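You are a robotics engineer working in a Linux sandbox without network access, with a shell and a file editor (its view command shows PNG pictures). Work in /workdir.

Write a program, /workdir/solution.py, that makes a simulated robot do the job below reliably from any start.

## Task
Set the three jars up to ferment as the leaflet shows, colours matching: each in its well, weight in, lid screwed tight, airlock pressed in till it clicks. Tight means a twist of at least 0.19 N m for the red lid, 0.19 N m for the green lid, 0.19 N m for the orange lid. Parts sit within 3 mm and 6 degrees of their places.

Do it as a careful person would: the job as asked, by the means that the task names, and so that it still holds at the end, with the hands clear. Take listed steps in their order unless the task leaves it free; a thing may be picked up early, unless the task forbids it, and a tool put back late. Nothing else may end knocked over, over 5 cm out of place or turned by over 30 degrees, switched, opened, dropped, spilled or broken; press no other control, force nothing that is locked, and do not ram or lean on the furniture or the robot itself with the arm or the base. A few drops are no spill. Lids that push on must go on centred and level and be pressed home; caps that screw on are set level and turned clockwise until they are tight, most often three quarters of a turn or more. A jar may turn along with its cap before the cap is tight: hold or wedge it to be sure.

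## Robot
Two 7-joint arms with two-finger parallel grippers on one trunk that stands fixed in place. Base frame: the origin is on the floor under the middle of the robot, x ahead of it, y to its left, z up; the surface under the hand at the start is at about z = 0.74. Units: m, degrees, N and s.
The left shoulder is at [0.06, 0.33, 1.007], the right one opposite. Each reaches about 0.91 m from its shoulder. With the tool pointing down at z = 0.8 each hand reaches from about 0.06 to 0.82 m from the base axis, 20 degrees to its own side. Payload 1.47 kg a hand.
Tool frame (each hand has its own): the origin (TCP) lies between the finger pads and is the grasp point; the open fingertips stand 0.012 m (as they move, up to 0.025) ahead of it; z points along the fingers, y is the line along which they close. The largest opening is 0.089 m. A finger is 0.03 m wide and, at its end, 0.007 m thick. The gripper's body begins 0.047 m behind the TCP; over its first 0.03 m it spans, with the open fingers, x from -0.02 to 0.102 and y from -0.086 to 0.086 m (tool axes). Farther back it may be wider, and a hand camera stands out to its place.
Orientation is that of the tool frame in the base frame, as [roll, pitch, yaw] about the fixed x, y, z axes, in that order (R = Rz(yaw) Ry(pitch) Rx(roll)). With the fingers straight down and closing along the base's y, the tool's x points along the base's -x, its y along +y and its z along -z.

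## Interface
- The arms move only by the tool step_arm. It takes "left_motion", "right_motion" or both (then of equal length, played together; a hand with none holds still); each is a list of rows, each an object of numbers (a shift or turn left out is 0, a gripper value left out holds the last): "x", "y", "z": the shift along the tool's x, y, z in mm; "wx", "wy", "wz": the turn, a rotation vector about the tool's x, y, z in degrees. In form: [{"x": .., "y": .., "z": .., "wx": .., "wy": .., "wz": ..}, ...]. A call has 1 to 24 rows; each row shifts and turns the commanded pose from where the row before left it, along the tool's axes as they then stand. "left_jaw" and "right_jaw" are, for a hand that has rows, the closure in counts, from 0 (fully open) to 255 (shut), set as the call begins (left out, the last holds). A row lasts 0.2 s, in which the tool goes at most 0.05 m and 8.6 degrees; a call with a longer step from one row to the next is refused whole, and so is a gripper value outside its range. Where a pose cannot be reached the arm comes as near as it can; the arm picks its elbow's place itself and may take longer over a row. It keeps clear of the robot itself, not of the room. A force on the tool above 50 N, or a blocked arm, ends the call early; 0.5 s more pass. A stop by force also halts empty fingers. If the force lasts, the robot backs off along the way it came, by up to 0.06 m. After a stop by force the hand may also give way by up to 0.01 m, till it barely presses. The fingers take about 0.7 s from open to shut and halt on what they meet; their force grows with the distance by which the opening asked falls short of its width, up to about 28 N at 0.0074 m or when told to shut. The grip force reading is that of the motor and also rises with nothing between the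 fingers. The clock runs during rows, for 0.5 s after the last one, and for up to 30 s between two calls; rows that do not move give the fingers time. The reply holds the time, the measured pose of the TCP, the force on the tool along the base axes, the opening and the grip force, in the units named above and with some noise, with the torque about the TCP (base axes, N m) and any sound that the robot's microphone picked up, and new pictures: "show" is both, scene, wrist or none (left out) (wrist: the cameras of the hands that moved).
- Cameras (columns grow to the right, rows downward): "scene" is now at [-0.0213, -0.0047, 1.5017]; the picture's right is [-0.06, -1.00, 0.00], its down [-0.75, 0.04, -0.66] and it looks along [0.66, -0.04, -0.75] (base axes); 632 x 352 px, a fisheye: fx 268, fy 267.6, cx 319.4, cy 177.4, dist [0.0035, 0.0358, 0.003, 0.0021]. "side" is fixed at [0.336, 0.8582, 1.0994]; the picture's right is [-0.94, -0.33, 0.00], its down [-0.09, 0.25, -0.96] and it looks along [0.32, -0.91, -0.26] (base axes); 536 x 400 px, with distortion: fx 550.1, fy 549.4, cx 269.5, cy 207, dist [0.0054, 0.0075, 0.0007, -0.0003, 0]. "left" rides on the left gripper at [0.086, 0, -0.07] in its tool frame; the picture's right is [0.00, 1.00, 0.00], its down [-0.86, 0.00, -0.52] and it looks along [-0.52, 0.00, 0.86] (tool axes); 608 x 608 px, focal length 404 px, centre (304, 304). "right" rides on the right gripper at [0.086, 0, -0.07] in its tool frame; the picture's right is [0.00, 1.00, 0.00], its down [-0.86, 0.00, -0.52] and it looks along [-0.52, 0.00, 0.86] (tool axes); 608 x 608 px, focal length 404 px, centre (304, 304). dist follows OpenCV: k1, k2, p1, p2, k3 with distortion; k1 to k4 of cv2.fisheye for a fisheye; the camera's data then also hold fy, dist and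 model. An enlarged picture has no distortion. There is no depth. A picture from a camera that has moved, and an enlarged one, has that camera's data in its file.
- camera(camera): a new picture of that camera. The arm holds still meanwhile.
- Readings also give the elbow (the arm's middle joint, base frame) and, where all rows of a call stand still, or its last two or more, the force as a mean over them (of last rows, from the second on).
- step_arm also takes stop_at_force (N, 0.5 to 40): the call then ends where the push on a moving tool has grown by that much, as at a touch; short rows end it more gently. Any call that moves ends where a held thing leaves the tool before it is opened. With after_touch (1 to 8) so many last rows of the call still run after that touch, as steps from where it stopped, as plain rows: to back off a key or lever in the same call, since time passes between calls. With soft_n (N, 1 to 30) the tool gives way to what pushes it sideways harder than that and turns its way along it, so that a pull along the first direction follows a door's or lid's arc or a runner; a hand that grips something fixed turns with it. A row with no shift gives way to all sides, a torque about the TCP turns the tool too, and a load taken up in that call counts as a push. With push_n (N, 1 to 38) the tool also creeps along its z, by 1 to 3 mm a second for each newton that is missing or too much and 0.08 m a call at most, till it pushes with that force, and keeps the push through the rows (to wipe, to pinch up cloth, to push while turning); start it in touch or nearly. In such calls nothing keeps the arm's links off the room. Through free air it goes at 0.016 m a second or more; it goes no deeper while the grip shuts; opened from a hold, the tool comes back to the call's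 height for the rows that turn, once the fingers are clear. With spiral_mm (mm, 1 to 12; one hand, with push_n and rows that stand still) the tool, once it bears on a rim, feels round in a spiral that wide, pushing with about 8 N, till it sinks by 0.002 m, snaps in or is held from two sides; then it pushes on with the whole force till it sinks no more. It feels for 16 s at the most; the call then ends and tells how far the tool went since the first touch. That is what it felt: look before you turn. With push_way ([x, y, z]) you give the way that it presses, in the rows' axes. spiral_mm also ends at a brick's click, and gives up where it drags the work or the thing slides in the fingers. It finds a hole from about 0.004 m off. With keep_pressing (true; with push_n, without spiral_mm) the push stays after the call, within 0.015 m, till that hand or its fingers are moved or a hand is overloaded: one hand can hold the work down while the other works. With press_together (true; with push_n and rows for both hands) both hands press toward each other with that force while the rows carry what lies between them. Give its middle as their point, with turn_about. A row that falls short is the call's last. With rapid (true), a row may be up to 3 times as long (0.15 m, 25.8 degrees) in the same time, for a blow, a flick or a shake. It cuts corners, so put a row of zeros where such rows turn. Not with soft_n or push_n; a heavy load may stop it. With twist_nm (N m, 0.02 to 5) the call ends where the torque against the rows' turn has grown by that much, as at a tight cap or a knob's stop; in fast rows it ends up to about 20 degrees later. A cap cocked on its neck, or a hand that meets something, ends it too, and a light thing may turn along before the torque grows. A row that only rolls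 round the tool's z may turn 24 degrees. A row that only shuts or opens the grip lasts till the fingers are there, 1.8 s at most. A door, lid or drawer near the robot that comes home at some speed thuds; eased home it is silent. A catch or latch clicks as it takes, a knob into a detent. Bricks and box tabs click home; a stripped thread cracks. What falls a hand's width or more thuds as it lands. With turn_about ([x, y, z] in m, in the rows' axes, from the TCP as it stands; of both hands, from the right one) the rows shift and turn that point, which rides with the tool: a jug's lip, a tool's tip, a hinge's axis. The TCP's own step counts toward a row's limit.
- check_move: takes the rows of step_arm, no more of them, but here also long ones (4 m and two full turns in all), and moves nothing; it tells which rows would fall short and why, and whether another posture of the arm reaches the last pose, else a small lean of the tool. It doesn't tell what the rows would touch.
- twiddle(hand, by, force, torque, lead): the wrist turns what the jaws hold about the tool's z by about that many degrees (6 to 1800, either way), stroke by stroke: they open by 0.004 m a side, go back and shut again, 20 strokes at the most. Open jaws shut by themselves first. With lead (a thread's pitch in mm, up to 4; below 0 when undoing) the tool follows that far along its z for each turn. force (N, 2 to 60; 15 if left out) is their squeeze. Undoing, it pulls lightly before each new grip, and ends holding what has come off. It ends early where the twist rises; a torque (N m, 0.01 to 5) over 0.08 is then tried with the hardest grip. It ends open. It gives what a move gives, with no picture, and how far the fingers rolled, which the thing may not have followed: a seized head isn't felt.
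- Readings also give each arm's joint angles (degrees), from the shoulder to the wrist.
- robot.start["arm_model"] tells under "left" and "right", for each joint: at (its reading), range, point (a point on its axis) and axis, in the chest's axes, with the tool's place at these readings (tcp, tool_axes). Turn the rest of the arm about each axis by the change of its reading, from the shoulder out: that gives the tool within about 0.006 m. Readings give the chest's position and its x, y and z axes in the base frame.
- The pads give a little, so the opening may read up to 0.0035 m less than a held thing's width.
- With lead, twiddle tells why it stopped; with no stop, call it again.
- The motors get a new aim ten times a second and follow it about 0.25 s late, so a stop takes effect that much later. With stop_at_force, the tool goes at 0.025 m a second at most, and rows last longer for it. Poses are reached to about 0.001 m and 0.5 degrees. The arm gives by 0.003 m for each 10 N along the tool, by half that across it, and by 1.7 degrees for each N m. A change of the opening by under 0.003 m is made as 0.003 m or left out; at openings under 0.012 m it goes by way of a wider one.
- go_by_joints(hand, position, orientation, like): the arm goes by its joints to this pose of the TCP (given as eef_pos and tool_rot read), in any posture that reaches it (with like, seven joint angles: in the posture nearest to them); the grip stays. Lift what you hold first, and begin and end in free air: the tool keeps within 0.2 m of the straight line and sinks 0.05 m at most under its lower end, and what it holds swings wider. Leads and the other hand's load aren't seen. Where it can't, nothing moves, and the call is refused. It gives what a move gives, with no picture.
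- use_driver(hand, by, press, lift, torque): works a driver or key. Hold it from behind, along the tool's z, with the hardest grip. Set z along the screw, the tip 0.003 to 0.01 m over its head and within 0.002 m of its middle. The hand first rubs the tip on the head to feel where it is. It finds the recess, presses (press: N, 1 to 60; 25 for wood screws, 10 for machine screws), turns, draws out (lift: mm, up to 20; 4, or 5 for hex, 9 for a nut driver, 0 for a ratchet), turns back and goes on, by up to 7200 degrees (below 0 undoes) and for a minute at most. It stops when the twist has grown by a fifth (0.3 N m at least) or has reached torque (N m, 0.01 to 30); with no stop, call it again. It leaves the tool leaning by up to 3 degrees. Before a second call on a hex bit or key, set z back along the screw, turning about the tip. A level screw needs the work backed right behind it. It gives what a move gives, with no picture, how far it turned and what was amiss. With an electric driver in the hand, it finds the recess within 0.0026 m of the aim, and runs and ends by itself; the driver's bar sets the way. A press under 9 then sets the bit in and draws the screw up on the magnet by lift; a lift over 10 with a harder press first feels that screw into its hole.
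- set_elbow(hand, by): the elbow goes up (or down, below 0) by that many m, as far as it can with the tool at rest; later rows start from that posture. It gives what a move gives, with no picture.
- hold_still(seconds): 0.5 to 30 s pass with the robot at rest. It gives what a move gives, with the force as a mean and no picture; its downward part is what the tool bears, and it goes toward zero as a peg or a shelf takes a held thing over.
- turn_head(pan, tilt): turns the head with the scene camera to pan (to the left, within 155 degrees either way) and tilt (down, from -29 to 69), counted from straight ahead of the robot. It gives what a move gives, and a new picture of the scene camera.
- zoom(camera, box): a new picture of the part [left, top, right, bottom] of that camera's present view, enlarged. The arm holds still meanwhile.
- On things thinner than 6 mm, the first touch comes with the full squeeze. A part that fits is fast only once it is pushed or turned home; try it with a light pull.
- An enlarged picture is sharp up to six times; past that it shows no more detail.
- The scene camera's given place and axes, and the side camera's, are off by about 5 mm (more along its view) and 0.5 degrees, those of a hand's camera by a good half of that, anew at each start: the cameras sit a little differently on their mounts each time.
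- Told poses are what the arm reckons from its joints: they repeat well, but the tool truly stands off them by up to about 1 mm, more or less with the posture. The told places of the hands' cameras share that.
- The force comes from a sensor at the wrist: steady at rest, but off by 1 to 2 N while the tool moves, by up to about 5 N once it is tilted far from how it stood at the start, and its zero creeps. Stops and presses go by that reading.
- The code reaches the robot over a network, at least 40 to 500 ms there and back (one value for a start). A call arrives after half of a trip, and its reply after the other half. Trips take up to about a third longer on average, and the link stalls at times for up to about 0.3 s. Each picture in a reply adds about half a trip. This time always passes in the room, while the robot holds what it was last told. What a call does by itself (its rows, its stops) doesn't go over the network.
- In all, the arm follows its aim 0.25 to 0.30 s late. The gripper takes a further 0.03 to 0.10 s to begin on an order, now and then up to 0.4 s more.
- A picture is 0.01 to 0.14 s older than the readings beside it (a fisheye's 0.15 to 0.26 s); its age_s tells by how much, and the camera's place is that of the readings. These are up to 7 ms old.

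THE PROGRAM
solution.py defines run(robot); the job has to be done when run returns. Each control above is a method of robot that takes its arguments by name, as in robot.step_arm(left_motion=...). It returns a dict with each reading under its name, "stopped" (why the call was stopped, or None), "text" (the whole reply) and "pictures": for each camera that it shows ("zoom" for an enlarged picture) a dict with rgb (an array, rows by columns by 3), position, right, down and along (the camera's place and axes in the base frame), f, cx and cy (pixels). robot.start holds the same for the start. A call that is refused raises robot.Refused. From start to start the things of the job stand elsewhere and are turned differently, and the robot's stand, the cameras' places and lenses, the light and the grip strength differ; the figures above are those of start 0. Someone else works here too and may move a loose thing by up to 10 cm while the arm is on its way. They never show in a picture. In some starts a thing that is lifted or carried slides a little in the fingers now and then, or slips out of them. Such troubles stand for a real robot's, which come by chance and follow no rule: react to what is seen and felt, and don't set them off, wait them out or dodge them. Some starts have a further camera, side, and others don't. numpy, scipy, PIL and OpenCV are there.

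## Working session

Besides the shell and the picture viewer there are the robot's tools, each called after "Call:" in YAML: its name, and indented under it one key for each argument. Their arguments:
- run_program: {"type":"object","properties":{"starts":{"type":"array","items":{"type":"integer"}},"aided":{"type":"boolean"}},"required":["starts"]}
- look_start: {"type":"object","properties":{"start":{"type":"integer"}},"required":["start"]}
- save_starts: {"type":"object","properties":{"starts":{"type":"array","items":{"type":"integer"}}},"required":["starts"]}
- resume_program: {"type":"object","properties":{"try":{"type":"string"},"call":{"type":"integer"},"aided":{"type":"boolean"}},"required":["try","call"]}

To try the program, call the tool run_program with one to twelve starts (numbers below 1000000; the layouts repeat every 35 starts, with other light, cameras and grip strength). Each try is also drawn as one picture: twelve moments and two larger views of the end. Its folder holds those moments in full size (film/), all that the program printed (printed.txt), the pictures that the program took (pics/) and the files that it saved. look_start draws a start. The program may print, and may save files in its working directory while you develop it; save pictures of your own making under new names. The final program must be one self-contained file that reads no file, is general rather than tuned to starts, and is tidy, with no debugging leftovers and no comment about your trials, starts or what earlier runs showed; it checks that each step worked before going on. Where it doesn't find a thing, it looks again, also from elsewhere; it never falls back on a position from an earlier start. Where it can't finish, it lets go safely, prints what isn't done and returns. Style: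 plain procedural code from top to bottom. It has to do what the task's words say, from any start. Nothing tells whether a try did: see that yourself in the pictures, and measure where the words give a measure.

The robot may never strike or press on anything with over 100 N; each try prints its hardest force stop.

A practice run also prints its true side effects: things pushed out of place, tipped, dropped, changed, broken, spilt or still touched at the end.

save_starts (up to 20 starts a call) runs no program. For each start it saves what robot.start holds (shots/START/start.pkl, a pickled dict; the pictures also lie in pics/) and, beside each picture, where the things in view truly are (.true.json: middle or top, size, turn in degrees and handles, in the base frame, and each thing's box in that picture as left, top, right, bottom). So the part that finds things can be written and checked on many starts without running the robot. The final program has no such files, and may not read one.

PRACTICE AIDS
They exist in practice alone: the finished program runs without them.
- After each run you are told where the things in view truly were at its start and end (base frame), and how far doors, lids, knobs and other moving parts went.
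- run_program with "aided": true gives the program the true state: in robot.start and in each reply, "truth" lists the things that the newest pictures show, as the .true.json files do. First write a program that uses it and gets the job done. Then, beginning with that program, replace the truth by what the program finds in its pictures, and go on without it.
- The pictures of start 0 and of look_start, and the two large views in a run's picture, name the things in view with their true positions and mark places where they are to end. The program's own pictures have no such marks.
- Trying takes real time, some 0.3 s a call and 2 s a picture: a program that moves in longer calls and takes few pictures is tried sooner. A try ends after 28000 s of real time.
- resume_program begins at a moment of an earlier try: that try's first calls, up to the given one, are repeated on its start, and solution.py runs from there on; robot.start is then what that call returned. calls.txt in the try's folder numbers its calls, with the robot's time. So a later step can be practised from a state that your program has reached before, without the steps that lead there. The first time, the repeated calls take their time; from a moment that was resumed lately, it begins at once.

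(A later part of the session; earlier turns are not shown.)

```bash
cd /workdir/dev && cat p3_finding.py p5_steps.py
```

```text
# --------------------------------------------------------------------------------------- finding

HEAD_TILES = ([145, 110, 335, 255], [305, 110, 495, 255])
# The support from which a fit is believed: of a thing that is partly hidden, and of one in plain view.
LIKELY, SURE = 0.4, 0.6
# The scores from which a sighting counts, standing and fallen: many an edge looks somewhat like a part on its side.
PLAIN, FAINT = (0.45, 0.57), (0.3, 0.3)


def new_thing(kind, colour):
    return {"kind": kind, "colour": colour, "foot": np.zeros(3), "axis": UP, "lost": True, "placed": False,
            "sought": False, "missed": [], "tried": [], "fumbles": 0, "drags": 0, "shifts": 0}


def known(but=None):
    return [thing for thing in state["things"].values() if not thing["lost"] and thing is not but]


def well_of(thing):
    return state["wells"][thing["colour"]]["foot"]


def ceiling():
    """The height at which the TCP of an empty hand passes over everything."""
    return max([state["top"]] + [hull(thing)[:, 2].max() for thing in known(state["held"])]) + 0.042


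def parking(hand):
    return np.array([0.42, 0.60 * SIDE[hand], 1.0])


def fly(hand, tcp, heading, lean, **options):
    """Takes an empty hand over everything to a place, drawing it in on the way where its reach requires that."""
    aim, height = state[hand], ceiling()
    start = np.array([*aim["position"][:2], max(aim["position"][2], height), aim["heading"], aim["lean"]])
    end = np.array([*tcp[:2], max(tcp[2], height), heading, lean])
    via = (start + end) / 2
    if max(stretches(hand, start, end)) > 0.640:
        for _ in range(5):
            via[:3] -= 0.04 * way(bearing(hand, via))
            if max(stretches(hand, start, via, end)) <= 0.640:
                break
        travel(hand, via[:3], via[3], via[4], height, **options)
    travel(hand, tcp, heading, lean, height, **options)


def awkward(hand):
    """Whether the shoulder, the elbow or the wrist has come to bend the other way, so that the arm reaches less."""
    joints = reading(hand, "joint angles")
    return abs(joints[0]) > 90 or joints[3] < 20 or abs(joints[4]) > 135 or joints[5] < -25


def within_span(hand, place, z, most):
    """The point at this height over a place, moved to where the hand can stand well from the shoulder."""
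    return at(SHOULDER[hand], z) + np.clip(apart(SHOULDER[hand], place), 0.32, most) * way(bearing(hand, place))


def unlock(hand):
    """Frees an arm that is at the end of a joint: it goes into its plain posture, high over where its hand is."""
    place = within_span(hand, place_of(hand), 1.05, 0.6)
    swing_to(hand, place, bearing(hand, place), 0.0)


def park(hand):
    """Takes the hand out of the way, and the arm back into its plain posture."""
    place = parking(hand)
    if np.linalg.norm(place_of(hand) - place) > 0.02:
        try:
            fly(hand, place, bearing(hand, place), 0.0, step=0.045)
        except Trouble:
            unlock(hand)
            fly(hand, place, bearing(hand, place), 0.0, step=0.045)
    if awkward(hand):
        swing_to(hand, place, bearing(hand, place), 0.0)


def unfold():
    """Takes both arms from where they start into their plain posture, out of the head camera's way."""
    for hand in ("right", "left"):
        swing_to(hand, parking(hand), bearing(hand, parking(hand)), 0.0)


def go_over(hand, tcp, heading, lean, **options):
    """Makes this hand the working one, with the other out of the way, and takes it to a place."""
    park(OTHER[hand])
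    state["hand"] = hand
    if awkward(hand):
        park(hand)
    fly(hand, tcp, heading, lean, **options)


def photograph(hand):
    return remounted(develop(call("camera", camera=hand)["pictures"][hand], hand), state["mount"][hand])


def look_at(hand, place, aside=0.0):
    """A picture of a place and of a good 0.1 m around it."""
    tcp = within_span(hand, place, ceiling(), 0.78) + aside * way(bearing(hand, place) + 90)
    go_over(hand, tcp, bearing(hand, tcp), max(15.0, least_lean(hand, tcp)), gap=FULL_GAP)
    return photograph(hand)


def overlook(hand, place):
    """A picture from straight above a place."""
    camera, heading = at(place, ceiling() + 0.088), bearing(hand, place)
    lean = max(12.0, least_lean(hand, camera - attitude(heading, 12.0) @ CAMERA))
    go_over(hand, camera - attitude(heading, lean) @ CAMERA, heading, lean)
    return photograph(hand)


def outlooks():
    """Sets of pictures that cover the table, each from other places: from the head, then from the hands."""
    for pan in (0, 30, -30):
        for hand in SIDE:
            park(hand)
        call("turn_head", pan=pan, tilt=48)
        tiles = [develop(call("zoom", camera="scene", box=box)["pictures"]["zoom"], "scene") for box in HEAD_TILES]
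        yield [dict(tile, position=tile["position"] + state["head shift"]) for tile in tiles]
    for hand, x in itertools.product(SIDE, (0.78, 0.5)):
        yield [look_at(hand, (x, y * SIDE[hand])) for y in (0.5, 0.3, 0.1)]


def credit(pose):
    """A sighting's score, less where it was sought in vain before, and for a jar on the board, whose wood is alike."""
    misses = sum(apart(middle(pose), place) < 0.04 for place in pose["missed"])
    on_board = any(apart(middle(pose), well["foot"]) < 0.08 for well in state["wells"].values())
    return pose["score"] * 0.6 ** misses * (0.7 if on_board and pose["kind"] == "jar" else 1.0)


def notice(pictures, thing, least, within=math.inf):
    """Takes the best sighting, within so many m of where the thing was, for its pose. Tells whether there is one."""
    found = [pose for picture in pictures for pose in sightings(picture, thing, known(thing))
             if credit(pose) > least[0 if upright(pose) else 1] and apart(middle(pose), middle(thing)) < within]
    if found:
        thing.update(max(found, key=credit), lost=False)
    return bool(found)


def leaflet_discs(picture):
    """Upright cylinders that hold the leaflet, which leans back from its lower edge."""
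    mask = covered(picture, papers(picture), 0.0)
    edge = [seen_at(picture, np.array([column, np.flatnonzero(mask[:, column])[-1]]), TABLE)
            for column in np.flatnonzero(mask.any(0))[::20]]
    return [(max(x, 0.78) + back, y, 0.02, TABLE + 1.4 * back)
            for x, y, _ in edge if x > 0.7 for back in (0.025, 0.07, 0.11, 0.15)]


def survey():
    """Finds the wells, then the parts, the plainest kinds first so that they are not taken for others."""
    wells = state["wells"].values()
    for number, pictures in enumerate(outlooks()):
        if number == 0:
            state["fixtures"] = [disc for picture in pictures for disc in leaflet_discs(picture)]
        for thing in [*wells, *state["things"].values()]:
            if thing["lost"]:
                notice(pictures, thing, FAINT if thing["kind"] == "well" else PLAIN)
        if not any(thing["lost"] for thing in [*wells, *state["things"].values()]):
            break
    if any(well["lost"] for well in wells):
        raise Trouble("the wells are nowhere to be seen")
    # The weights are all alike: each is given to the jar on its side.
    weights = [state["things"]["weight", colour] for colour in COLOURS]
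    weights.sort(key=lambda weight: apart(weight["foot"], SHOULDER["right"]))
    for weight, colour in zip(weights, COLOURS[::-1]):
        state["things"]["weight", colour] = dict(weight, colour=colour)


def calibrate(hand):
    """Works out from several views of the wells' rings where they are and how the hand's camera sits on its mount."""
    wells = [state["wells"][colour] for colour in COLOURS]
    centre = at(wells[1]["foot"], 0.97) + [-0.075, 0.03 * SIDE[hand], 0.0]
    # The table's colour is taken anew here, in the light that falls on the work.
    state["table"].pop(hand, None)
    seen = []
    for aside, turn, lean in ((0.12, 0, 15), (0, -120, 0), (0, 0, 6), (0, 120, 0)):
        heading = bearing(hand, centre) + turn
        tcp = drawn_in(hand, centre + [0.0, aside * SIDE[hand], 0.0], heading, lean, 0.625)
        go_over(hand, tcp, heading, lean, turn=8.4)
        picture = photograph(hand)
        found = [refind(picture, well, 0.035) for well in wells]
        seen += [(picture, k, project(picture, ring["foot"])) for k, ring in enumerate(found) if ring["support"] > SURE]
    if len(seen) < 6:
        raise Trouble("the wells are not seen well enough")

    def centres(guess):
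        return [at(guess[6:], TABLE + BOARD_TOP) + k * WELL_PITCH * way(guess[8]) for k in (-1, 0, 1)]

    def misses(guess):
        return np.concatenate([project(remounted(picture, guess[:6]), centres(guess)[k]) - pixel
                               for picture, k, pixel in seen])

    x, y, _ = wells[2]["foot"] - wells[0]["foot"]
    first = [0, 0, 0, 0, 0, 0, *wells[1]["foot"][:2], math.degrees(math.atan2(y, x))]
    scales = [0.001] * 3 + [0.005] * 3 + [0.001, 0.001, 1]
    solved = least_squares(misses, first, x_scale=scales, loss="soft_l1", f_scale=0.5).x
    state["mount"][hand] = solved[:6]
    shift = centres(solved)[1] - wells[1]["foot"]
    state["head shift"] = state["head shift"] + shift
    state["fixtures"] = [(x + shift[0], y + shift[1], radius, top) for x, y, radius, top in state["fixtures"]]
    for thing in known():
        thing["foot"] = thing["foot"] + shift
    for well, place in zip(wells, centres(solved)):
        well["foot"] = place


def keep_track(picture, but=None):
    """Brings the places of the other loose things up to date, as far as the picture shows them."""
    for thing in known(but):
        if not thing["placed"] and in_view(picture, project(picture, middle(thing)), 40):
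            pose = search([picture], [thing], grid(0.02, 0.001))
            if pose["score"] > 0.45:
                thing.update(pose)
            else:
                notice([picture], thing, PLAIN, 0.13)
    for thing in state["things"].values():
        if thing["lost"] and thing is not but:
            notice([picture], thing, PLAIN)


def standing_airlocks():
    return [thing["foot"] for thing in known() if thing["kind"] == "airlock" and upright(thing)]


def find_stand():
    """Looks at the airlocks from above, where the leaflet is not behind them, and notes their stand as a fixture."""
    if standing_airlocks():
        keep_track(look_at("right", np.mean(standing_airlocks(), 0)))
    for first, second in itertools.combinations(standing_airlocks(), 2):
        state["fixtures"] += [(x, y, 0.034, TABLE + BOARD_TOP) for x, y, _ in np.linspace(first, second, 4)]


def perched(picture, thing):
    """Tells whether a weight or a lid has come to lie on top of a jar, and notes just where."""
    for jar in known(thing):
        if jar["kind"] == "jar" and jar["placed"] and thing["kind"] in ("weight", "lid"):
            pose = refind(picture, dict(thing, foot=at(jar["foot"], RIM), axis=UP), 0.03)
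            if pose["score"] > 0.55 and pose["support"] > SURE and abs(pose["foot"][2] - RIM) < 0.01:
                thing.update(pose)
                return True
    return False


def locate(hand, thing):
    """Looks at the thing from near by, and from two more sides unless it plainly stands. Tells if it is there."""
    picture, before = look_at(hand, middle(thing)), thing["axis"]
    if perched(picture, thing):
        return True
    if notice([picture], thing, FAINT, 0.16):
        keep_track(picture, thing)
        pose = fit([picture], thing)
        plain = pose["support"] > (LIKELY if thing["kind"] == "jar" else SURE)
        if plain and upright(thing) and abs(pose["foot"][2] - thing["foot"][2]) < 0.008:
            thing.update(levelled(picture, pose, thing["foot"][2]))
            return True
        pose = study([look_at(hand, middle(thing), aside) for aside in (0.05, -0.05)], thing)
        if thing["kind"] == "lid" and abs(before[2]) < 0.3 and pose["axis"] @ before < -0.7:
            # On its edge a lid looks much the same both ways round, so it is taken to face as it did.
            pose = posed(pose, middle(pose), -pose["axis"])
        # A poor likeness will do only once the whole table has been searched for a better one.
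        if max(pose["score"], pose["support"]) > (0.35 if thing["sought"] else 0.55):
            thing.update(pose)
            return True
    thing["missed"].append(middle(thing))
    thing["lost"] = True
    return False


def find(thing):
    """Looks for the thing where it was last, and then all over the table."""
    if not thing["lost"] and locate(taker(thing), thing):
        return
    for pictures in outlooks():
        for _ in range(2):
            if notice(pictures, thing, FAINT) and locate(taker(thing), thing):
                return
    thing.update(sought=True, missed=[])
    raise Trouble("it is nowhere to be seen")


# ------------------------------------------------------------------------------------- the steps

# Each step is a look, which tells whether the part is as it should be, and the work that gets it there.
ATTEMPTS = 14
# The twist that a lid is given, well over the 0.19 N m that it needs, and the push that keeps its jar from turning.
TWIST, HOLD_DOWN = 0.27, 20.0
# How far the hand aims below a part that it turns or lets go of, so that the jar does not rock and jolt its weight.
STEADYING = 0.0045 * UP
# The opening that frees a weight's knob and still fits into a jar's mouth.
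MOUTH_GAP = 0.0168
LID_DOWN = RIM - 0.012


def jar_of(thing):
    return state["things"]["jar", thing["colour"]]


def sight_jar(picture, jar):
    """Tells whether the open jar stands in its well, and notes just where."""
    mouth = refind(picture, dict(jar, kind="mouth", foot=at(well_of(jar), TABLE + WELL_FLOOR), axis=UP), 0.02)
    if mouth["score"] < 0.35 or mouth["support"] < LIKELY or abs(mouth["foot"][2] - TABLE - WELL_FLOOR) > 0.005:
        return False
    jar.update(foot=levelled(picture, mouth, TABLE + WELL_FLOOR)["foot"], axis=UP, lost=False)
    return True


def jar_is_set(jar):
    """Tells whether the jar stands in its well; if not, notes just where the well is."""
    picture = overlook(worker(jar), well_of(jar))
    if sight_jar(picture, jar):
        return True
    ring = refind(picture, state["wells"][jar["colour"]], 0.012)
    if ring["support"] > 0.8:
        state["wells"][jar["colour"]].update(levelled(picture, ring, TABLE + BOARD_TOP))
    return False


def set_jar(jar):
    hand, floor = fetch(jar), TABLE + WELL_FLOOR
    seat(hand, jar, well_of(jar), TABLE + BOARD_TOP + 0.008, (floor - 0.02, floor + 0.012), 0.003, 7.0)
    release(hand, FULL_GAP)


def weight_is_in(weight):
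    """Tells whether the weight lies knob up in the middle of its jar."""
    jar = jar_of(weight)
    picture = overlook(worker(weight), jar["foot"])
    if not sight_jar(picture, jar):
        raise Trouble("its jar is not seen in its well")
    pose = refind(picture, dict(weight, foot=jar["foot"] + VEG_TOP * UP, axis=UP), 0.008)
    weight["there"] = pose["score"] > 0.65 and pose["support"] > LIKELY
    if weight["there"]:
        weight.update(foot=levelled(picture, pose, jar["foot"][2] + VEG_TOP)["foot"], axis=UP, lost=False)
    return weight["there"] and apart(weight["foot"], jar["foot"]) < min(0.0011 + 0.0002 * weight["shifts"], 0.0023)


def knob_depth(lean):
    """The lowest height of the TCP at which the fingers can open inside a jar's mouth."""
    return RIM + 0.0045 + 0.015 * math.sin(math.radians(lean))


def centre_weight(hand, weight, jar):
    """Shifts a weight inside its jar: with the rim between the fingers, the back of the inner one pushes the knob."""
    off, radial, gap = weight["foot"] - jar["foot"], bearing(hand, jar["foot"]), 0.026
    turn = (math.degrees(math.atan2(off[1], off[0])) - radial) % 180 - 90
    for share, lean in itertools.product(np.linspace(1, 0, 7), range(10)):
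        heading = radial + share * turn
        outward = way(heading + 90) * np.sign(off @ way(heading + 90))
        by_knob, by_wall = (jar["foot"] + (radius + gap / 2) * outward for radius in (KNOB_WIDTH / 2 + 0.007, 0.0185))
        if in_reach(hand, at(by_wall, ceiling()), heading, lean, 0.640):
            break
    tip, top = fingertip(gap), jar["foot"][2] + VEG_TOP + WEIGHT_HEIGHT
    go_over(hand, at(by_knob - attitude(heading, lean) @ tip, ceiling()), heading, lean, gap=gap)
    if lower(hand, top + 0.004, tip, 3) > top + 0.006:
        raise Trouble("the fingers met something")
    move(hand, at(by_wall, top + 0.004), point=tip, step=0.002, free=False)
    depth = lower(hand, top - 0.004, tip, 6, step=0.002)
    if depth < top - 0.0015:
        move(hand, at(by_knob, depth), point=tip, step=0.001, free=False)
        move(hand, at((by_knob + by_wall) / 2, depth), point=tip, step=0.001, free=False)
        weight["shifts"] += 1
    release(hand, gap, RIM + 0.02)


def put_weight_in(weight):
    """Lowers the weight into its jar by the knob; one that lies in it already is shifted to the middle."""
    jar = jar_of(weight)
    if weight["there"]:
        return centre_weight(worker(weight), weight, jar)
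    hand = fetch(weight)
    foot, axis = weight["held"]
    home = max(jar["foot"][2] + VEG_TOP + 0.0005, knob_depth(righting_lean(axis)) + foot @ axis)
    seat(hand, weight, jar["foot"], RIM + 0.006, (home, home + 0.005), 0.001)
    release(hand, MOUTH_GAP, RIM + 0.02)


def sight_lid(picture, lid):
    """Tells whether the lid is on its jar, and notes how it sits."""
    poses = [dict(lid, foot=at(jar_of(lid)["foot"], z), axis=UP) for z in (LID_DOWN, LID_DOWN + 0.006, RIM)]
    pose = search([picture], poses, grid(0.025, 0.001))
    if pose["score"] < 0.55:
        return False
    lid.update(fit([picture], pose, across(UP)), lost=False)
    return lid["support"] > LIKELY


def lid_is_tight(lid):
    """Tells whether the lid has taken the full twist and sits level and all the way down."""
    jar = jar_of(lid)
    picture = overlook(worker(lid), jar["foot"])
    lid["there"] = sight_lid(picture, lid)
    if not lid["there"] and not sight_jar(picture, jar):
        raise Trouble("its jar is not seen in its well")
    return lid["there"] and lid.get("twisted", False) and lid["foot"][2] < LID_DOWN + 0.003 and upright(lid)


def regrip(hand, point, place, heading):
    """Lets go of the lid and takes it anew at this heading. Gives the force and twist that are read with no load."""
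    set_gap(hand, 0.074)
    move(hand, place, heading, point=point, turn=8.4)
    call("hold_still", seconds=0.8)
    zero = load(hand, point)
    if abs(set_gap(hand, 0.0) - 2 * LID_RADIUS) > 0.004:
        raise Trouble("the fingers did not close on it")
    return zero


def tighten(hand, point, place):
    """Presses the jar into its well, so that it holds, and turns the lid in small steps. Tells if it got tight."""
    zero = regrip(hand, point, place, bearing(hand, place) + 25)
    move(hand, place - 0.01 * UP, point=point, step=0.003, free=False)
    twists, tight = [], False
    while not tight and len(twists) < 16:
        give = GIVE * ((load(hand, point) - zero)[:3] - HOLD_DOWN * UP)
        goal = np.clip(place_of(hand, point) + give, place - [0.008, 0.008, 0.02], place + 0.008)
        move(hand, goal, state[hand]["heading"] - 3.5, point=point, turn=2.0, free=False)
        twists.append((load(hand, point) - zero)[3])
        tight = sum(twists[-2:]) / 2 >= TWIST
    move(hand, place - STEADYING, state[hand]["heading"] + 0.5, point=point, step=0.003, free=False)
    return tight or np.median(twists[-7:]) >= TWIST - 0.03


def screw_on(hand, lid, place):
    """Turns the lid clockwise in strokes, pressing lightly, until it stops and can be tightened."""
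    point, radial = STANDING["lid"][0], bearing(hand, place)
    for _ in range(12):
        regrip(hand, point, place, radial + 45)
        move(hand, place - STEADYING, point=point, step=0.002, free=False)
        if move(hand, place - STEADYING - 0.001 * UP, radial - 45, point=point, free=False, twist_nm=0.1)["stopped"]:
            move(hand, place - STEADYING, point=point, step=0.002, free=False)
            if tighten(hand, point, place):
                lid["twisted"] = True
                return
    raise Trouble("it does not get tight")


def screw_lid_on(lid):
    """Sets the lid level on its jar, unless it sits on the thread already, and screws it tight."""
    hand, jar = worker(lid), jar_of(lid)
    lid["twisted"] = False
    if lid["there"] and upright(lid) and lid["foot"][2] < RIM - 0.004:
        place, lean = lid["foot"], needed_lean(lid)
        heading = bearing(hand, place) + 45
        go_over(hand, at(place - attitude(heading, lean) @ STANDING["lid"][0], ceiling()), heading, lean, gap=0.074)
        if lower(hand, LID_DOWN, STANDING["lid"][0], 6) > LID_DOWN + 0.003:
            raise Trouble("the fingers met something")
    else:
        fetch(lid, lid["there"])
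        place = place_of(hand, seat(hand, lid, jar["foot"], RIM + 0.005, (LID_DOWN + 0.001, RIM - 0.0035), 0.0012))
        lid.update(as_held(hand, lid))
        state["held"] = None
    screw_on(hand, lid, at(place, LID_DOWN))
    release(hand, 0.080)


def airlock_is_home(airlock):
    """Tells whether the airlock has clicked and stands in its lid; if not, notes just where the grommet is."""
    lid = state["things"]["lid", airlock["colour"]]
    state["top"] = LID_DOWN + 0.012 + AIRLOCK_HEIGHT
    picture = overlook(worker(airlock), lid["foot"])
    seen = search([picture], [lid], grid(0.03, 0.001))
    hole = project(picture, seen["foot"] + LID_HEIGHT * UP + grid(0.006, 0.001))
    airlock["there"] = sample(picture["shows"][airlock["colour"]], hole[None]).mean() > 0.45
    if airlock["there"]:
        airlock.update(foot=lid["foot"] + 0.004 * UP, axis=UP, lost=False)
    elif apart(seen["foot"], jar_of(lid)["foot"]) < 0.01 and sight_lid(picture, lid):
        lid.update(levelled(picture, lid, LID_DOWN))
    else:
        raise Trouble("its lid is not seen in its place")
    return airlock["there"] and airlock.get("clicked", False)


def press_airlock_in(airlock):
    """Presses the airlock home in its grommet; one that stands in it already gets a harder push from above."""
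    hand, lid, clicks = worker(airlock), state["things"]["lid", airlock["colour"]], state["clicks"]
    if airlock["there"]:
        heading, lean = bearing(hand, lid["foot"]), least_lean(hand, at(lid["foot"], ceiling()))
        corner, cap = fingertip(0.0) - [0.015 * min(1.0, lean / 3), 0.0, 0.0], airlock["foot"] + AIRLOCK_HEIGHT * UP
        go_over(hand, at(cap - attitude(heading, lean) @ corner, ceiling()), heading, lean, gap=0.0)
        lower(hand, cap[2] - 0.008, corner, 3, step=0.002)
        most, gap = 42.0, 0.0
    else:
        fetch(airlock)
        home = (LID_DOWN + 0.007, LID_DOWN + 0.012)
        seat(hand, airlock, lid["foot"], LID_DOWN + LID_HEIGHT + 0.005, home, 0.003, 11.0)
        most, gap = 22.0, airlock["grip"]["opening"]
    if state["clicks"] == clicks:
        call("hold_still", seconds=0.5)
        height = place_of(hand)[2]
        press(hand, load(hand), most, 0.05)
        if place_of(hand)[2] < height - 0.02:
            raise Trouble("it is not in its grommet")
    move(hand, place_of(hand) - STEADYING, step=0.002, free=False)
    airlock["clicked"] = state["clicks"] > clicks
    release(hand, gap)


STEPS = (
    ("jar", ("orange", "green", "red"), jar_is_set, set_jar, "is not in its well"),
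    ("weight", ("red", "green", "orange"), weight_is_in, put_weight_in, "is not in its jar"),
    ("lid", ("red", "green", "orange"), lid_is_tight, screw_lid_on, "is not screwed tight"),
    ("airlock", ("red", "green", "orange"), airlock_is_home, press_airlock_in, "is not pressed in"),
)


def complete(thing, is_done, work, may_wait):
    """Looks and works in turn until the part is as it should be, or is blocked and may wait."""
    troubled = False
    for attempt in range(ATTEMPTS + 1):
        try:
            if troubled:
                recover()
            troubled = False
            if is_done(thing):
                thing["placed"] = True
                return
            if attempt < ATTEMPTS:
                work(thing)
        except Trouble as trouble:
            print(f"The {thing['colour']} {thing['kind']}: {trouble}.")
            if may_wait and isinstance(trouble, Blocked):
                return
            troubled = True
    if troubled:
        recover()
    raise Trouble(f"the {thing['colour']} {thing['kind']} could not be placed")


def prepare(work, *given):
    """Does a piece of the preparation, and starts it anew after a trouble."""
    for _ in range(2):
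        try:
            return work(*given)
        except Trouble as trouble:
            print(f"Starting this anew: {trouble}.")
            withdraw()
    return work(*given)


def withdraw():
    """Takes both hands clear of the work."""
    for hand in SIDE:
        try:
            park(hand)
        except Trouble as trouble:
            print(f"The {hand} hand could not be parked: {trouble}.")


def run(robot):
    """Looks the table over, takes the steps in the leaflet's order and tells what has been done."""
    state.update(robot=robot, reading=robot.start, hand="left", held=None, clicks=0, top=RIM + 0.008)
    state.update(table={}, fixtures=[], mount={hand: np.zeros(6) for hand in SIDE})
    state["head shift"] = np.zeros(3)
    state["wells"] = {colour: new_thing("well", colour) for colour in COLOURS}
    state["things"] = {(kind, colour): new_thing(kind, colour)
                       for kind in ("lid", "airlock", "weight", "jar") for colour in COLOURS[::-1]}
    for hand in SIDE:
        (position, axes), (_, pitch, yaw) = measured(hand), reading(hand, "tool_rot")
        state[hand] = dict(position=position, axes=axes, heading=float(yaw), lean=-float(pitch))
    try:
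        prepare(unfold)
        prepare(survey)
        prepare(calibrate, "right")
        prepare(find_stand)
        prepare(calibrate, "left")
        for kind, colours, is_done, work, _ in STEPS:
            # A part that is blocked gets its turn again when the others of its kind are out of the way.
            for may_wait, colour in itertools.product((True, False), colours):
                if not state["things"][kind, colour]["placed"]:
                    complete(state["things"][kind, colour], is_done, work, may_wait)
            withdraw()
    except Trouble as trouble:
        print(f"Stopping: {trouble}.")
        withdraw()
    left = [f"the {colour} {kind} {fault}" for kind, colours, _, _, fault in STEPS for colour in colours
            if not state["things"][kind, colour]["placed"]]
    print("Not done: " + "; ".join(left) + "." if left else "All three jars are set up.")
```

```bash
cd /workdir/dev && cat p4_handling.py; cat t67.py t72.py off2.py e23.py t51.py
```

```text
# -------------------------------------------------------------------------------------- handling

# How a part is taken, standing and fallen: the point of the tool that goes onto its axis, that
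# point's height above its foot, its width there, and the opening on the way in.
STANDING = {
    "jar": (TCP, 0.078, 0.0625, FULL_GAP),
    "weight": (fingertip(KNOB_WIDTH), 0.0165, KNOB_WIDTH, 0.036),
    "lid": (fingertip(0.060) - [0.006, 0.0, 0.0], 0.0, 0.060, 0.080),
    "airlock": (TCP, 0.073, 0.0325, 0.055),
}
BY_ITS_BODY, BY_ITS_CAP = (TCP, 0.055, 0.028, 0.044), (TCP, 0.080, 0.0325, 0.046)
BY_ITS_NECK = (fingertip(0.016) - [0.0, 0.0, 0.008], 0.016, 0.016, 0.028)
BY_ITS_FOOT = (TCP, 0.016, 0.0625, FULL_GAP)
BY_ITS_ENDS = (TCP + [0.0, 0.0, 0.003], AIRLOCK_HEIGHT / 2, AIRLOCK_HEIGHT, FULL_GAP)
FALLEN = {
    "jar": [(TCP, 0.060, 0.0625, FULL_GAP), BY_ITS_FOOT],
    "weight": [(TCP, 0.010, 0.041, 0.062)],
    "lid": [(TCP, 0.012, 0.060, 0.080)],
    "airlock": [BY_ITS_BODY, BY_ITS_CAP, BY_ITS_NECK, BY_ITS_ENDS],
}
# The leans between which the camera and the wrist stay off the table when the fingers are at it.
LEAST_LEAN, MOST_LEAN = -30, 60
# How the hand stands when it places a part: the TCP's height above the jar, the heading off the
# bearing, the least lean, and how much more lean than is needed will still do.
PLACING = {
    "jar": (0.90, 0, 15, 30),
    "weight": (0.912, 0, 0, 3),
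    "lid": (0.907, 45, 0, 15),
    "airlock": (0.965, 0, 20, 55),
}
# How far a part may come to hang lower when it slides or swivels in the fingers: it is carried that much over things.
SAG = {"jar": 0.03, "weight": 0.014, "lid": 0.024, "airlock": 0.014}
# Steps ahead and to the side by which a part feels for its seat.
FEELERS = ((0, 0), (1, 0), (-1, 0), (0, 1), (0, -1), (2, 0), (-2, 0), (1, 1), (-1, -1), (1, -1), (-1, 1))


def worker(thing):
    """The hand that places this part."""
    if thing["kind"] == "weight":
        return min(SIDE, key=lambda hand: apart(SHOULDER[hand], well_of(thing)))
    return "left" if thing["kind"] == "jar" else "right"


def needed_lean(thing):
    z, off_heading, least, _ = PLACING[thing["kind"]]
    return max(least, least_lean(worker(thing), at(well_of(thing), z), off_heading, 0.638))


def obstacles(but):
    """Upright cylinders that hold everything but this thing, as rows of x, y, radius and top."""
    first, centre, last = (state["wells"][colour]["foot"] for colour in COLOURS)
    along = (last - first) / np.linalg.norm(last - first)
    board = [(s, 0.0, 0.056) for s in np.linspace(-0.115, 0.115, 11)]
    board += itertools.product((-0.149, 0.149), (-0.034, 0.034), [0.024])
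    discs = [(*(centre + s * along + t * np.cross(along, UP))[:2], radius, centre[2]) for s, t, radius in board]
    discs += state["fixtures"]
    for thing in known(but):
        for radius, height in rings(thing):
            x, y, z = thing["foot"] + height * thing["axis"]
            discs.append((x, y, radius, z + radius * math.hypot(*thing["axis"][:2])))
    return np.array(discs)


def fingers(gap):
    """Points on the fingers, in the tool frame."""
    levels = ((fingertip(gap)[2], 0.007), (0.0, 0.015), (-0.025, 0.03))
    return np.array([(x, side * (gap / 2 + out), z) for z, thickness in levels for x in (-0.015, 0.015)
                     for side in (-1, 1) for out in (0.0, thickness)])


def whole_hand(gap):
    """Points on the fingers, the gripper's body, its camera and the wrist, in the tool frame."""
    body = itertools.product((-0.02, 0.02), np.linspace(-0.086, 0.086, 9), (-0.047, -0.077))
    camera = itertools.product(np.linspace(0.04, 0.102, 4), (-0.025, 0.0, 0.025), (-0.047, -0.09))
    wrist = itertools.product((-0.05, 0.0), (-0.05, 0.0, 0.05), np.linspace(-0.11, -0.29, 7))
    return np.concatenate([fingers(gap), [*body, *camera, *wrist]])


def clearance(points, discs):
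    beside = np.linalg.norm(points[:, None, :2] - discs[:, :2], axis=2) - discs[:, 2]
    return np.maximum(beside, points[:, None, 2] - discs[:, 3]).min(initial=1.0)


def best_grip(thing):
    """The grip with room around it that is fit to place the part, or else to put it down better, or None."""
    kind, standing = thing["kind"], thing["axis"][2] > 0.7
    holds = [STANDING[kind]] if standing else FALLEN[kind]
    lowest, need, hover = hull(thing)[:, 2].min(), needed_lean(thing), ceiling()
    discs = obstacles(thing)
    discs = discs[discs[:, 3] > lowest + 0.003]
    toward = math.degrees(math.atan2(thing["axis"][1], thing["axis"][0]))
    leans = need + np.arange(0, 36, 5) if standing else np.arange(LEAST_LEAN, MOST_LEAN + 1, 10)
    # A thing that the fingers have slid off is taken a little lower down.
    deeper, grips = 0.0015 * min(thing["fumbles"], 2), []
    for hold, hand, turn, lean in itertools.product(holds, SIDE, range(0, 360, 15), leans):
        point, height, width, opening = hold
        off_heading = wrap(toward + turn - bearing(hand, middle(thing)))
        heading = bearing(hand, middle(thing)) + off_heading
        axes = attitude(heading, lean)
        tcp = thing["foot"] + height * thing["axis"] - axes @ point
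        tcp[2] = max(tcp[2] - deeper, lowest + 0.003 - (fingers(width) @ axes[2]).min())
        askew = abs(math.degrees(math.asin(min(1.0, abs(thing["axis"] @ axes[:, 1])))) - 90 * (hold is BY_ITS_ENDS))
        within = all(in_reach(hand, place, heading, lean, 0.638) for place in (at(tcp, hover), tcp))
        if abs(off_heading) > 155 or askew > 16 or not within:
            continue
        spare = righting_lean(thing["axis"] @ axes) - need
        direct = hand == worker(thing) and -4 < spare <= PLACING[kind][3] and (standing or hold is BY_ITS_BODY)
        room = clearance(tcp + whole_hand(opening) @ axes.T, discs)
        cost = 100 * (not direct) + 200 * (hold is BY_ITS_FOOT) + abs(off_heading) / 10 + 3 * askew
        cost += np.interp(room, (-0.1, 0.0, 0.002, 0.02), (2500, 300, 90, 0))
        if kind == "airlock" and not direct:
            cost += abs(lean) / 3 + 40 * (hold is BY_ITS_ENDS)
        else:
            cost += abs(spare) / 3 + 60 * (spare + need < -20)
        cost += 60 * sum(old["height"] == height and abs(wrap(old["heading"] - heading)) < 20 for old in thing["tried"])
        grips.append(dict(hand=hand, tcp=tcp, heading=heading, lean=float(lean), height=height, width=width,
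                          opening=opening, direct=direct, room=room, cost=cost))
    return min(grips, key=lambda grip: grip["cost"], default=None)


def taker(thing):
    grip = best_grip(thing)
    return grip["hand"] if grip else min(SIDE, key=lambda hand: apart(SHOULDER[hand], thing["foot"]))


def in_hand(hand, pose, share):
    """A gripped thing's foot and axis in the tool frame. The fingers centre it: a share of its offset remains."""
    position, axes = measured(hand)
    height, (x, y, z) = pose["grip"]["height"], pose["axis"] @ axes
    axis = np.array([x, round(y), z]) / math.hypot(x, round(y), z)
    return (pose["foot"] + height * pose["axis"] - position) @ axes * [1, share, 1] - height * axis, axis


def pick(thing, grip):
    """Closes the hand on the thing, after a last look from just above it."""
    hand, above = grip["hand"], min(ceiling(), hull(thing)[:, 2].max() + 0.04)
    thing["tried"].append(grip)
    go_over(hand, at(grip["tcp"], ceiling()), grip["heading"], grip["lean"], gap=grip["opening"])
    if lower(hand, above, TCP, 6, step=0.01) > above + 0.003:
        raise Trouble("something is in the hand's way")
    picture = photograph(hand)
    pose = search([picture], [thing], grid(0.03, 0.001))
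    if pose["score"] < 0.3 or apart(pose["foot"], thing["foot"]) > 0.006:
        raise Trouble("it is no longer there")
    pose = fit([picture], pose)
    sound = pose["support"] > LIKELY and abs(pose["foot"][2] - thing["foot"][2]) < 0.008
    pose = levelled(picture, pose, thing["foot"][2]) if sound else thing
    tcp = grip["tcp"] + pose["foot"] - thing["foot"]
    thing["foot"] = pose["foot"]
    move(hand, at(tcp, above))
    if lower(hand, tcp[2], TCP, 6) > tcp[2] + 0.003:
        raise Trouble("the fingers met something")
    if abs(set_gap(hand, 0.0) - grip["width"]) > 0.005:
        thing["missed"].append(middle(thing))
        thing["fumbles"] += 1
        raise Trouble("the fingers did not close on it")
    thing.update(grip=grip, tried=[], merit=LIKELY)
    thing["held"] = in_hand(hand, thing, 0.0)
    state["held"] = thing


def as_held(hand, thing):
    """The held thing in the base frame."""
    position, axes = measured(hand)
    return dict(thing, foot=position + axes @ thing["held"][0], axis=axes @ thing["held"][1])


def still_held(hand, thing):
    return reading(hand, "finger_gap") > thing["grip"]["width"] - 0.007


def inspect(hand, thing):
    """Looks whether the held thing has slid or swivelled. Gives its foot in the tool frame and its righting lean."""
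    picture = photograph(hand)
    if not still_held(hand, thing):
        raise Trouble("it slipped out of the fingers")
    pivot, expected = measured(hand)[1][:, 1], as_held(hand, thing)
    places = middle(expected) + grid(0.024, 0.003, picture["along"][None])
    shifts = grid(0.026, 0.001, picture["down"][None])
    # A round outline looks the same when tilted as far the other way, and an airlock shows little else than its cap.
    most, doubt = (20, 0.15) if thing["kind"] == "airlock" else (45, 0.06)
    guesses, found = [(expected, []), (expected, [pivot])], []
    for angle in range(-36, 37, 12):
        axis = Rotation.from_rotvec(angle * pivot, degrees=True).apply(expected["axis"])
        guess = search([picture], [posed(expected, place, axis) for place in places], shifts)
        guesses += [(guess, [pivot])] if angle else [(guess, []), (guess, [pivot])]
    for guess, turns in guesses:
        pose = fit([picture], guess, turns, (8, 4, 2))
        shift = middle(pose) - middle(expected)
        swivel = math.degrees(math.acos(np.clip(pose["axis"] @ expected["axis"], -1.0, 1.0)))
        slid = np.linalg.norm(shift) > 0.002 or swivel > 4
        if swivel < most:
            merit = pose["support"] - 0.04 * slid - doubt * len(turns) - 100 * max(abs(shift @ pivot) - 0.002, 0)
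            found.append((merit, slid, pose))
    merit, slid, pose = max(found, key=lambda entry: entry[0])
    if merit > (LIKELY if slid else thing["merit"] - 0.05):
        thing.update(held=in_hand(hand, pose, 0.5), merit=merit)
    return thing["held"][0], righting_lean(thing["held"][1])


def load_points(thing):
    """Points on the hand and on the thing that it holds, in the tool's axes and counted from the thing's foot."""
    foot, axis = thing["held"]
    return np.concatenate([whole_hand(thing["grip"]["width"]) - foot, hull(dict(thing, foot=np.zeros(3), axis=axis))])


def carry(hand, thing, goal, heading, lean):
    """Takes the held thing's foot over the goal, low over the table and round what stands on it."""
    foot, aim = thing["held"][0], state[hand]
    start, discs = place_of(hand, foot), obstacles(thing)
    attitudes = np.linspace((aim["heading"], aim["lean"]), (heading, lean), 4)
    offsets = np.concatenate([load_points(thing) @ attitude(*angles).T for angles in attitudes])
    low = TABLE + 0.05 - offsets[:, 2].min()
    needed = discs[:, 3] + SAG[thing["kind"]] - offsets[:, None, 2]
    point, disc = np.nonzero(needed > low)
    spots, radii, needed = discs[disc, :2] - offsets[point, :2], discs[disc, 2] + 0.015, needed[point, disc]

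    def safe_height(here, there):
        line = (there - here)[:2]
        share = np.clip((spots - here[:2]) @ line / (line @ line + 1e-9), 0.0, 1.0)
        return needed[np.linalg.norm(spots - here[:2] - share[:, None] * line, axis=1) < radii].max(initial=low)

    routes = []
    detours = [np.array([x, y, 0.0]) for x in np.arange(0.46, 0.81, 0.035) for y in np.arange(-0.49, 0.5, 0.035)]
    for via in [goal, *detours]:
        first = safe_height(start, via)
        second = max(first, safe_height(via, goal))
        cost = apart(start, via) * (1 + 25 * (first - low)) + apart(via, goal) * (1.05 + 25 * (second - low))
        routes.append((cost, via, first, second))
    for limit, (_, via, first, second) in itertools.product((0.640, 0.646), sorted(routes, key=lambda route: route[0])):
        stops = [[*at(place, z) - attitude(heading, lean) @ foot, heading, lean]
                 for place, z in ((via, first), (via, second), (goal, second))]
        along = stretches(hand, [*at(start, first) - aim["axes"] @ foot, aim["heading"], aim["lean"]], *stops)
        if min(along) >= FOLDED - 0.015 and max(along) <= limit:
            break
    else:
        raise Trouble("there is no way to carry it")
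    lift(hand, max(first, start[2]), foot, step=0.01)
    foot, _ = inspect(hand, thing)
    travel(hand, at(via, first), heading, lean, first, foot, step=0.014, turn=4.0)
    if via is not goal:
        travel(hand, at(goal, second), heading, lean, second, foot, step=0.014)


def release(hand, gap, gently_to=0.0):
    """Opens the fingers and takes the hand up and clear, slowly as far as the given height."""
    thing, state["held"] = state["held"], None
    if thing:
        thing.update(as_held(hand, thing))
    set_gap(hand, gap)
    if place_of(hand)[2] < gently_to:
        lift(hand, gently_to, step=0.003)
    top = at(place_of(hand), max(ceiling(), place_of(hand)[2]))
    move(hand, drawn_in(hand, top, state[hand]["heading"], state[hand]["lean"], 0.644), step=0.02)


def free_spot(hand, thing, lean, off_heading):
    """The roomiest spot for the held thing's foot that both this hand and the thing's worker reach, or None."""
    discs, points, here = obstacles(thing), load_points(thing), place_of(hand, thing["held"][0])
    other, spots = worker(thing), []
    for x, y in itertools.product(np.arange(0.46, 0.63, 0.02), np.arange(-0.4, 0.41, 0.02)):
        heading, hover = bearing(hand, (x, y)) + off_heading, np.array([x, y, ceiling()])
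        if in_reach(hand, hover, heading, lean, 0.62) and in_reach(other, hover, bearing(other, hover), 0.0, 0.62):
            offsets = points @ attitude(heading, lean).T
            spot = np.array([x, y, TABLE - offsets[:, 2].min()])
            room = clearance(spot + offsets, discs[discs[:, 3] > TABLE])
            spots.append((min(room, 0.05) - 0.03 * apart(spot, here), spot))
    room, spot = max(spots, key=lambda entry: entry[0], default=(0.0, None))
    return spot if room > 0 else None


def put_down(hand, thing):
    """Puts the held thing on a free spot, as upright as the hand can turn it and so that it is easily taken."""
    righting = righting_lean(thing["held"][1])
    lean = min(righting, MOST_LEAN) if righting > -20 and thing["kind"] != "airlock" else thing["grip"]["lean"]
    if {"jar": 20, "lid": 60}.get(thing["kind"], 90) < righting - lean < 90:
        # It would topple from that slant, so it is laid on its side, to be taken anew.
        lean = righting - 90.5
    options = []
    for off_heading in (0, 45, -45, 90, -90, 135, -135):
        spot = free_spot(hand, thing, lean, off_heading)
        if spot is not None:
            heading = bearing(hand, spot) + off_heading
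            grip = best_grip(dict(thing, foot=spot, axis=attitude(heading, lean) @ thing["held"][1]))
            options.append((abs(off_heading) / 6 + (grip["cost"] if grip else 1000), spot, heading))
    if not options:
        raise Trouble("there is no free spot for it")
    _, spot, heading = min(options, key=lambda option: option[0])
    carry(hand, thing, spot, heading, lean)
    lower(hand, spot[2] - 0.004, thing["held"][0], 3)
    release(hand, thing["grip"]["opening"])


def drag_clear(thing):
    """Draws a thing that lies too close to others into the open, with the shut fingertips pressing on its top."""
    points, discs, hover = hull(thing), obstacles(thing), ceiling()
    discs = discs[discs[:, 3] > points[:, 2].min() + 0.003]
    top = points[points[:, 2] > points[:, 2].max() - 0.003].mean(0)
    pulls, ways = [], []
    for heading in range(0, 360, 15):
        path = np.arange(0.01, 0.125, 0.01)[:, None] * way(heading)
        rooms = np.minimum([clearance(points + pull, discs) for pull in path], 0.04)
        merit = rooms.mean() + 3 * rooms.min() - 0.1 * apart(top + path[-1], (0.55, 0.0))
        pulls.append((merit, path[max(rooms.argmax(), 3)]))
    pull = max(pulls, key=lambda entry: entry[0])[1]
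    for hand, off_heading, lean in itertools.product(SIDE, range(-150, 151, 15), (0, 15, 30, 45)):
        heading, corner = bearing(hand, top) + off_heading, fingertip(0.0) - [0.015 * (lean > 0), 0.0, 0.0]
        axes = attitude(heading, lean)
        if all(in_reach(hand, at(place - axes @ corner, hover), heading, lean, 0.638) for place in (top, top + pull)):
            offsets = (whole_hand(0.0) - corner) @ axes.T
            room = min(clearance(top + share * pull + offsets, discs) for share in (0.0, 0.5, 1.0))
            ways.append((min(room, 0.01) - 1e-4 * lean - 2e-5 * abs(off_heading), hand, heading, lean, corner))
    if not ways:
        raise Blocked("it is out of reach")
    _, hand, heading, lean, corner = max(ways, key=lambda entry: entry[0])
    thing.update(tried=[], drags=thing["drags"] + 1)
    go_over(hand, at(top - attitude(heading, lean) @ corner, hover), heading, lean, gap=0.0)
    zero, z = load(hand), lower(hand, top[2] - 0.008, corner, 3)
    if z > top[2] + 0.008:
        raise Trouble("the fingers met something")
    for place in np.linspace(top, top + pull, round(np.linalg.norm(pull) / 0.005)):
        force = (load(hand) - zero)[:3]
        if np.linalg.norm(force[:2]) > 10:
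            break
        z += GIVE[2] * (force[2] - 4)
        move(hand, at(place, z), point=corner, step=0.003, free=False)
    thing["foot"] = thing["foot"] + at(place_of(hand, corner) - top, 0.0) / 2
    release(hand, 0.0)


def fetch(thing, there=False):
    """Gets the thing into its worker's hand, by way of the table where it needs a new grip. There: it was just seen."""
    for _ in range(4):
        if not there:
            find(thing)
        grip, there = best_grip(thing), False
        if not grip:
            raise Blocked("it is out of reach")
        flat = thing["kind"] in ("weight", "lid") or thing["axis"][2] < 0.5
        loose = flat and hull(thing)[:, 2].min() < TABLE + BOARD_TOP + 0.01
        if loose and (grip["room"] < -0.002 * thing["drags"] or len(thing["tried"]) >= 2):
            drag_clear(thing)
            continue
        pick(thing, grip)
        if grip["direct"]:
            return grip["hand"]
        put_down(grip["hand"], thing)
    raise Trouble("there is no good grip on it")


def seat(hand, thing, place, above, home, spacing, push=0.0):
    """Lowers the held thing into its place, with a push of so many N, and feels round where it stops short of home."""
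    heading, least = bearing(hand, place) + PLACING[thing["kind"]][1], needed_lean(thing)
    carry(hand, thing, place, heading, max(righting_lean(thing["held"][1]), least))
    if abs(reading(hand, "joint angles")[0]) > 150:
        raise Trouble("the shoulder is too near the end of its range")
    for number, (ahead, aside) in enumerate(FEELERS):
        if number in (0, 1, 5):
            foot, lean = inspect(hand, thing)
            if not -8 < lean - least < PLACING[thing["kind"]][3] + 6:
                raise Trouble("it has swivelled in the fingers")
        spot = place + spacing * (ahead * way(heading) + aside * way(heading + 90))
        move(hand, at(spot, max(above, place_of(hand, foot)[2])), lean=max(lean, least - 3), point=foot)
        zero = load(hand)
        depth = lower(hand, home[0], foot, 3, step=0.003) - home[0]
        if push and depth > 0.001:
            press(hand, zero, push, depth + 0.003)
        if place_of(hand, foot)[2] < home[1]:
            return foot
        lift(hand, max(above, place_of(hand, foot)[2] + 0.005), foot, step=0.01)
    raise Trouble("it does not go into its place")


def recover():
    """Puts down what the working hand still holds, and takes the hand clear."""
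    hand, thing = state["hand"], state["held"]
    if thing and set_gap(hand, 0.0) and still_held(hand, thing):
        try:
            put_down(hand, thing)
        except Trouble as trouble:
            print(f"It could not be put on a free spot: {trouble}.")
    thing = state["held"]
    if thing and still_held(hand, thing):
        lower(hand, TABLE, thing["held"][0], 3)
    elif thing:
        thing.update(foot=at(place_of(hand), TABLE), axis=UP)
        state["held"] = None
    squeezing = reading(hand, "grip_force") > 5
    try:
        release(hand, min(FULL_GAP, float(reading(hand, "finger_gap")) + 0.005 * squeezing))
    except Trouble:
        unlock(hand)
exec(open('/workdir/dev/off2.py').read())
import multiprocessing as mp, re, inspect as _i
SRC=open('/workdir/dev/p2_vision.py').read(); i=SRC.index('def study('); SRC=SRC[i:]
def variant(half):
    g=dict(globals()); exec(SRC.replace('grid(0.012, 0.001)',f'grid({half}, 0.001)'),g); return g['study']
V=[study]
def one(job):
    run,n,c=job; ns=sorted(recs(run)); k=ns.index(n)
    try: A=pic(run,ns[k-1]); B=pic(run,n)
    except Exception as e: return None
    th=state['things']['jar',c]; T=[t for t in B['truth'] or [] if t['name']==JN[c]]
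    if not T: return None
    out=f'{run} {n} {c} true tilt {T[0]["tilt"]} '
    for f in V:
        t0=time.process_time(); p=f([A,B],th); e=np.linalg.norm(p['foot']+p['axis']*0.054-T[0]['centre'])*1000
        out+=f'| err {e:5.1f} tilt {math.degrees(math.acos(min(1,p["axis"][2]))):3.0f} sc {p["score"]:.2f} sup {p.get("support",0):.2f} {time.process_time()-t0:.1f}s '
    return out
if __name__=='__main__':
    jobs=[]
    for d in sorted(glob.glob('/workdir/runs/0*_start*')):
        run=os.path.basename(d)
        if int(run[:3])<26 or not os.path.exists(d+'/pics.pkl') or not os.path.exists(d+'/log.txt'): continue
        for c in COLOURS: jobs+=[(run,n,c) for n in tagged(run,rf'^# study {c} jar') if n]
    print(len(jobs))
    with mp.Pool(min(8,os.cpu_count())) as pool:
        for r in pool.imap(one,jobs):
            if r: print(r)
exec(open('/workdir/dev/off2.py').read())
run='067_start4121'; ims=[]
ns=tagged(run,'no longer there')[:2]+tagged(run,r'^# study')[3:5]+tagged(run,r'^# study')[0:1]
for n in ns:
    P=pic(run,n); T=[t for t in P['truth'] if t['name']=='carrot jar'][0]
    c=project(P,np.array(T['centre'])).astype(int); x0=int(np.clip(c[0]-150,0,308)); y0=int(np.clip(c[1]-150,0,308)); s=np.s_[y0:y0+300,x0:x0+300]
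    th=state['things']['jar','orange']; p=search([P],[th],grid(0.03,0.001)); print(n,'score %.2f'%p['score'],(p['foot']-th['foot'])*1000, state['table'])
    g=lambda k:cv2.cvtColor((P['shows'][k][s]*255).astype(np.uint8),cv2.COLOR_GRAY2BGR)
    ims.append(np.vstack([P['rgb'][s][...,::-1],g('orange jar'),g('orange')]))
cv2.imwrite('m.png',np.hstack(ims))
import sys,time,collections,pickle,os,json,glob,copy; sys.path.insert(0,'/workdir/dev')
for f in ('p1_motion','p2_vision','p3_finding','p4_handling','p5_steps'): exec(open(f'/workdir/dev/{f}.py').read())
from data import sheet,JN
np.set_printoptions(precision=4,suppress=True,linewidth=200)
_C={}
def recs(run):
    if run not in _C: _C[run]={p['n']:p for p in pickle.load(open(f'/workdir/runs/{run}/pics.pkl','rb'))}
    return _C[run]
def pic(run,n):
    p=recs(run)[n]; h=p['hand']; f=sorted(glob.glob(f'/workdir/runs/{run}/pics/*_{h}.json'),key=lambda x:int(os.path.basename(x).split('_')[0]))
    f=[x for x in f if int(os.path.basename(x).split('_')[0])>0]
    k=[m for m,q in recs(run).items() if q['hand']==h].index(n)
    t=json.load(open(f[k])); t['rgb']=cv2.imread(f[k][:-4]+'png')[...,::-1].copy()
    state.update(table={h:p['table']},things=copy.deepcopy(p['things']),wells=copy.deepcopy(p['wells']),reading=p['reading'],held=None,fixtures=[])
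    P=remounted(develop(t,h),p['mount']); P['rgb']=t['rgb']; P['truth']=p['truth']; P['hand']=h
    return P
def draw(P,things,gain=1.3,parts=None):
    im=cv2.convertScaleAbs(P['rgb'],alpha=gain)
    for t in things:
        for prof,_ in parts or SHAPE[t['kind']]:
            h=cv2.convexHull(np.round((project(P,surface(t,prof))-0.5)*16).astype(np.int32)); cv2.polylines(im,[h],True,(255,255,0),1,cv2.LINE_AA,4)
    return im
def tru(P,kind,c,near=None):
    name={'jar':JN.get(c),'mouth':JN.get(c),'weight':'glass weight'}.get(kind) or f'{c} {kind}'
    L=[t for t in P['truth'] if t['name']==name]
    if near is not None: L.sort(key=lambda t:apart(t['centre'],near))
    return L and dict(new_thing(kind,c),foot=at(L[0]['centre'],L[0]['foot_top_z'][0]),tilt=L[0]['tilt'],centre=np.array(L[0]['centre']))
def tagged(run,pat):
    import re
    out=[];n=None
    for l in open(f'/workdir/runs/{run}/log.txt'):
        if l.startswith('  PIC'): n=int(l.split()[1])
        elif re.search(pat,l): out.append(n)
    return out

STEPS=STEPS[:1]
_complete=complete; TIPPED=[]
def complete(thing,*a):
    if not TIPPED:
        jar=max((state['things']['jar',c] for c in COLOURS),key=lambda j:apart(j['foot'],SHOULDER['left'])); TIPPED.append(jar)
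        locate('left',jar)
        rng=np.random.default_rng(int(jar['foot'][1]*1e5)%1000); h=bearing('left',jar['foot'])+rng.uniform(-25,25); tip=fingertip(0.0)
        p=at(jar['foot'],0.832)-0.05*way(h)
        go_over('left',at(p-attitude(h,45.0)@tip,ceiling()),h,45.0,gap=0.0); lower('left',0.832,tip,4)
        move('left',p+0.062*way(h),point=tip,step=0.006,free=False); lift('left',0.91)
        log('# TIPPED',jar['colour'],jar['foot'],h)
    return _complete(thing,*a)
import sys,glob,numpy as np
from PIL import Image,ImageDraw
runs=sorted(glob.glob(f'/workdir/runs/{sys.argv[1]}_start*'))
tiles=[]
for d in runs:
    im=Image.open(sorted(glob.glob(d+'/film/*.png'))[-1]).convert('RGB'); w,h=im.size
    t=im.crop((int(.40*w),int(.18*h),int(.76*w),int(.62*h))).resize((400,274),Image.LANCZOS)
    ImageDraw.Draw(t).text((4,4),d.split('_')[-1],fill='yellow'); tiles.append(t)
M=Image.new('RGB',(1600,274*((len(tiles)+3)//4)))
for k,t in enumerate(tiles): M.paste(t,(400*(k%4),274*(k//4)))
M.save('/workdir/dev/ends_'+sys.argv[1]+'.png')
```

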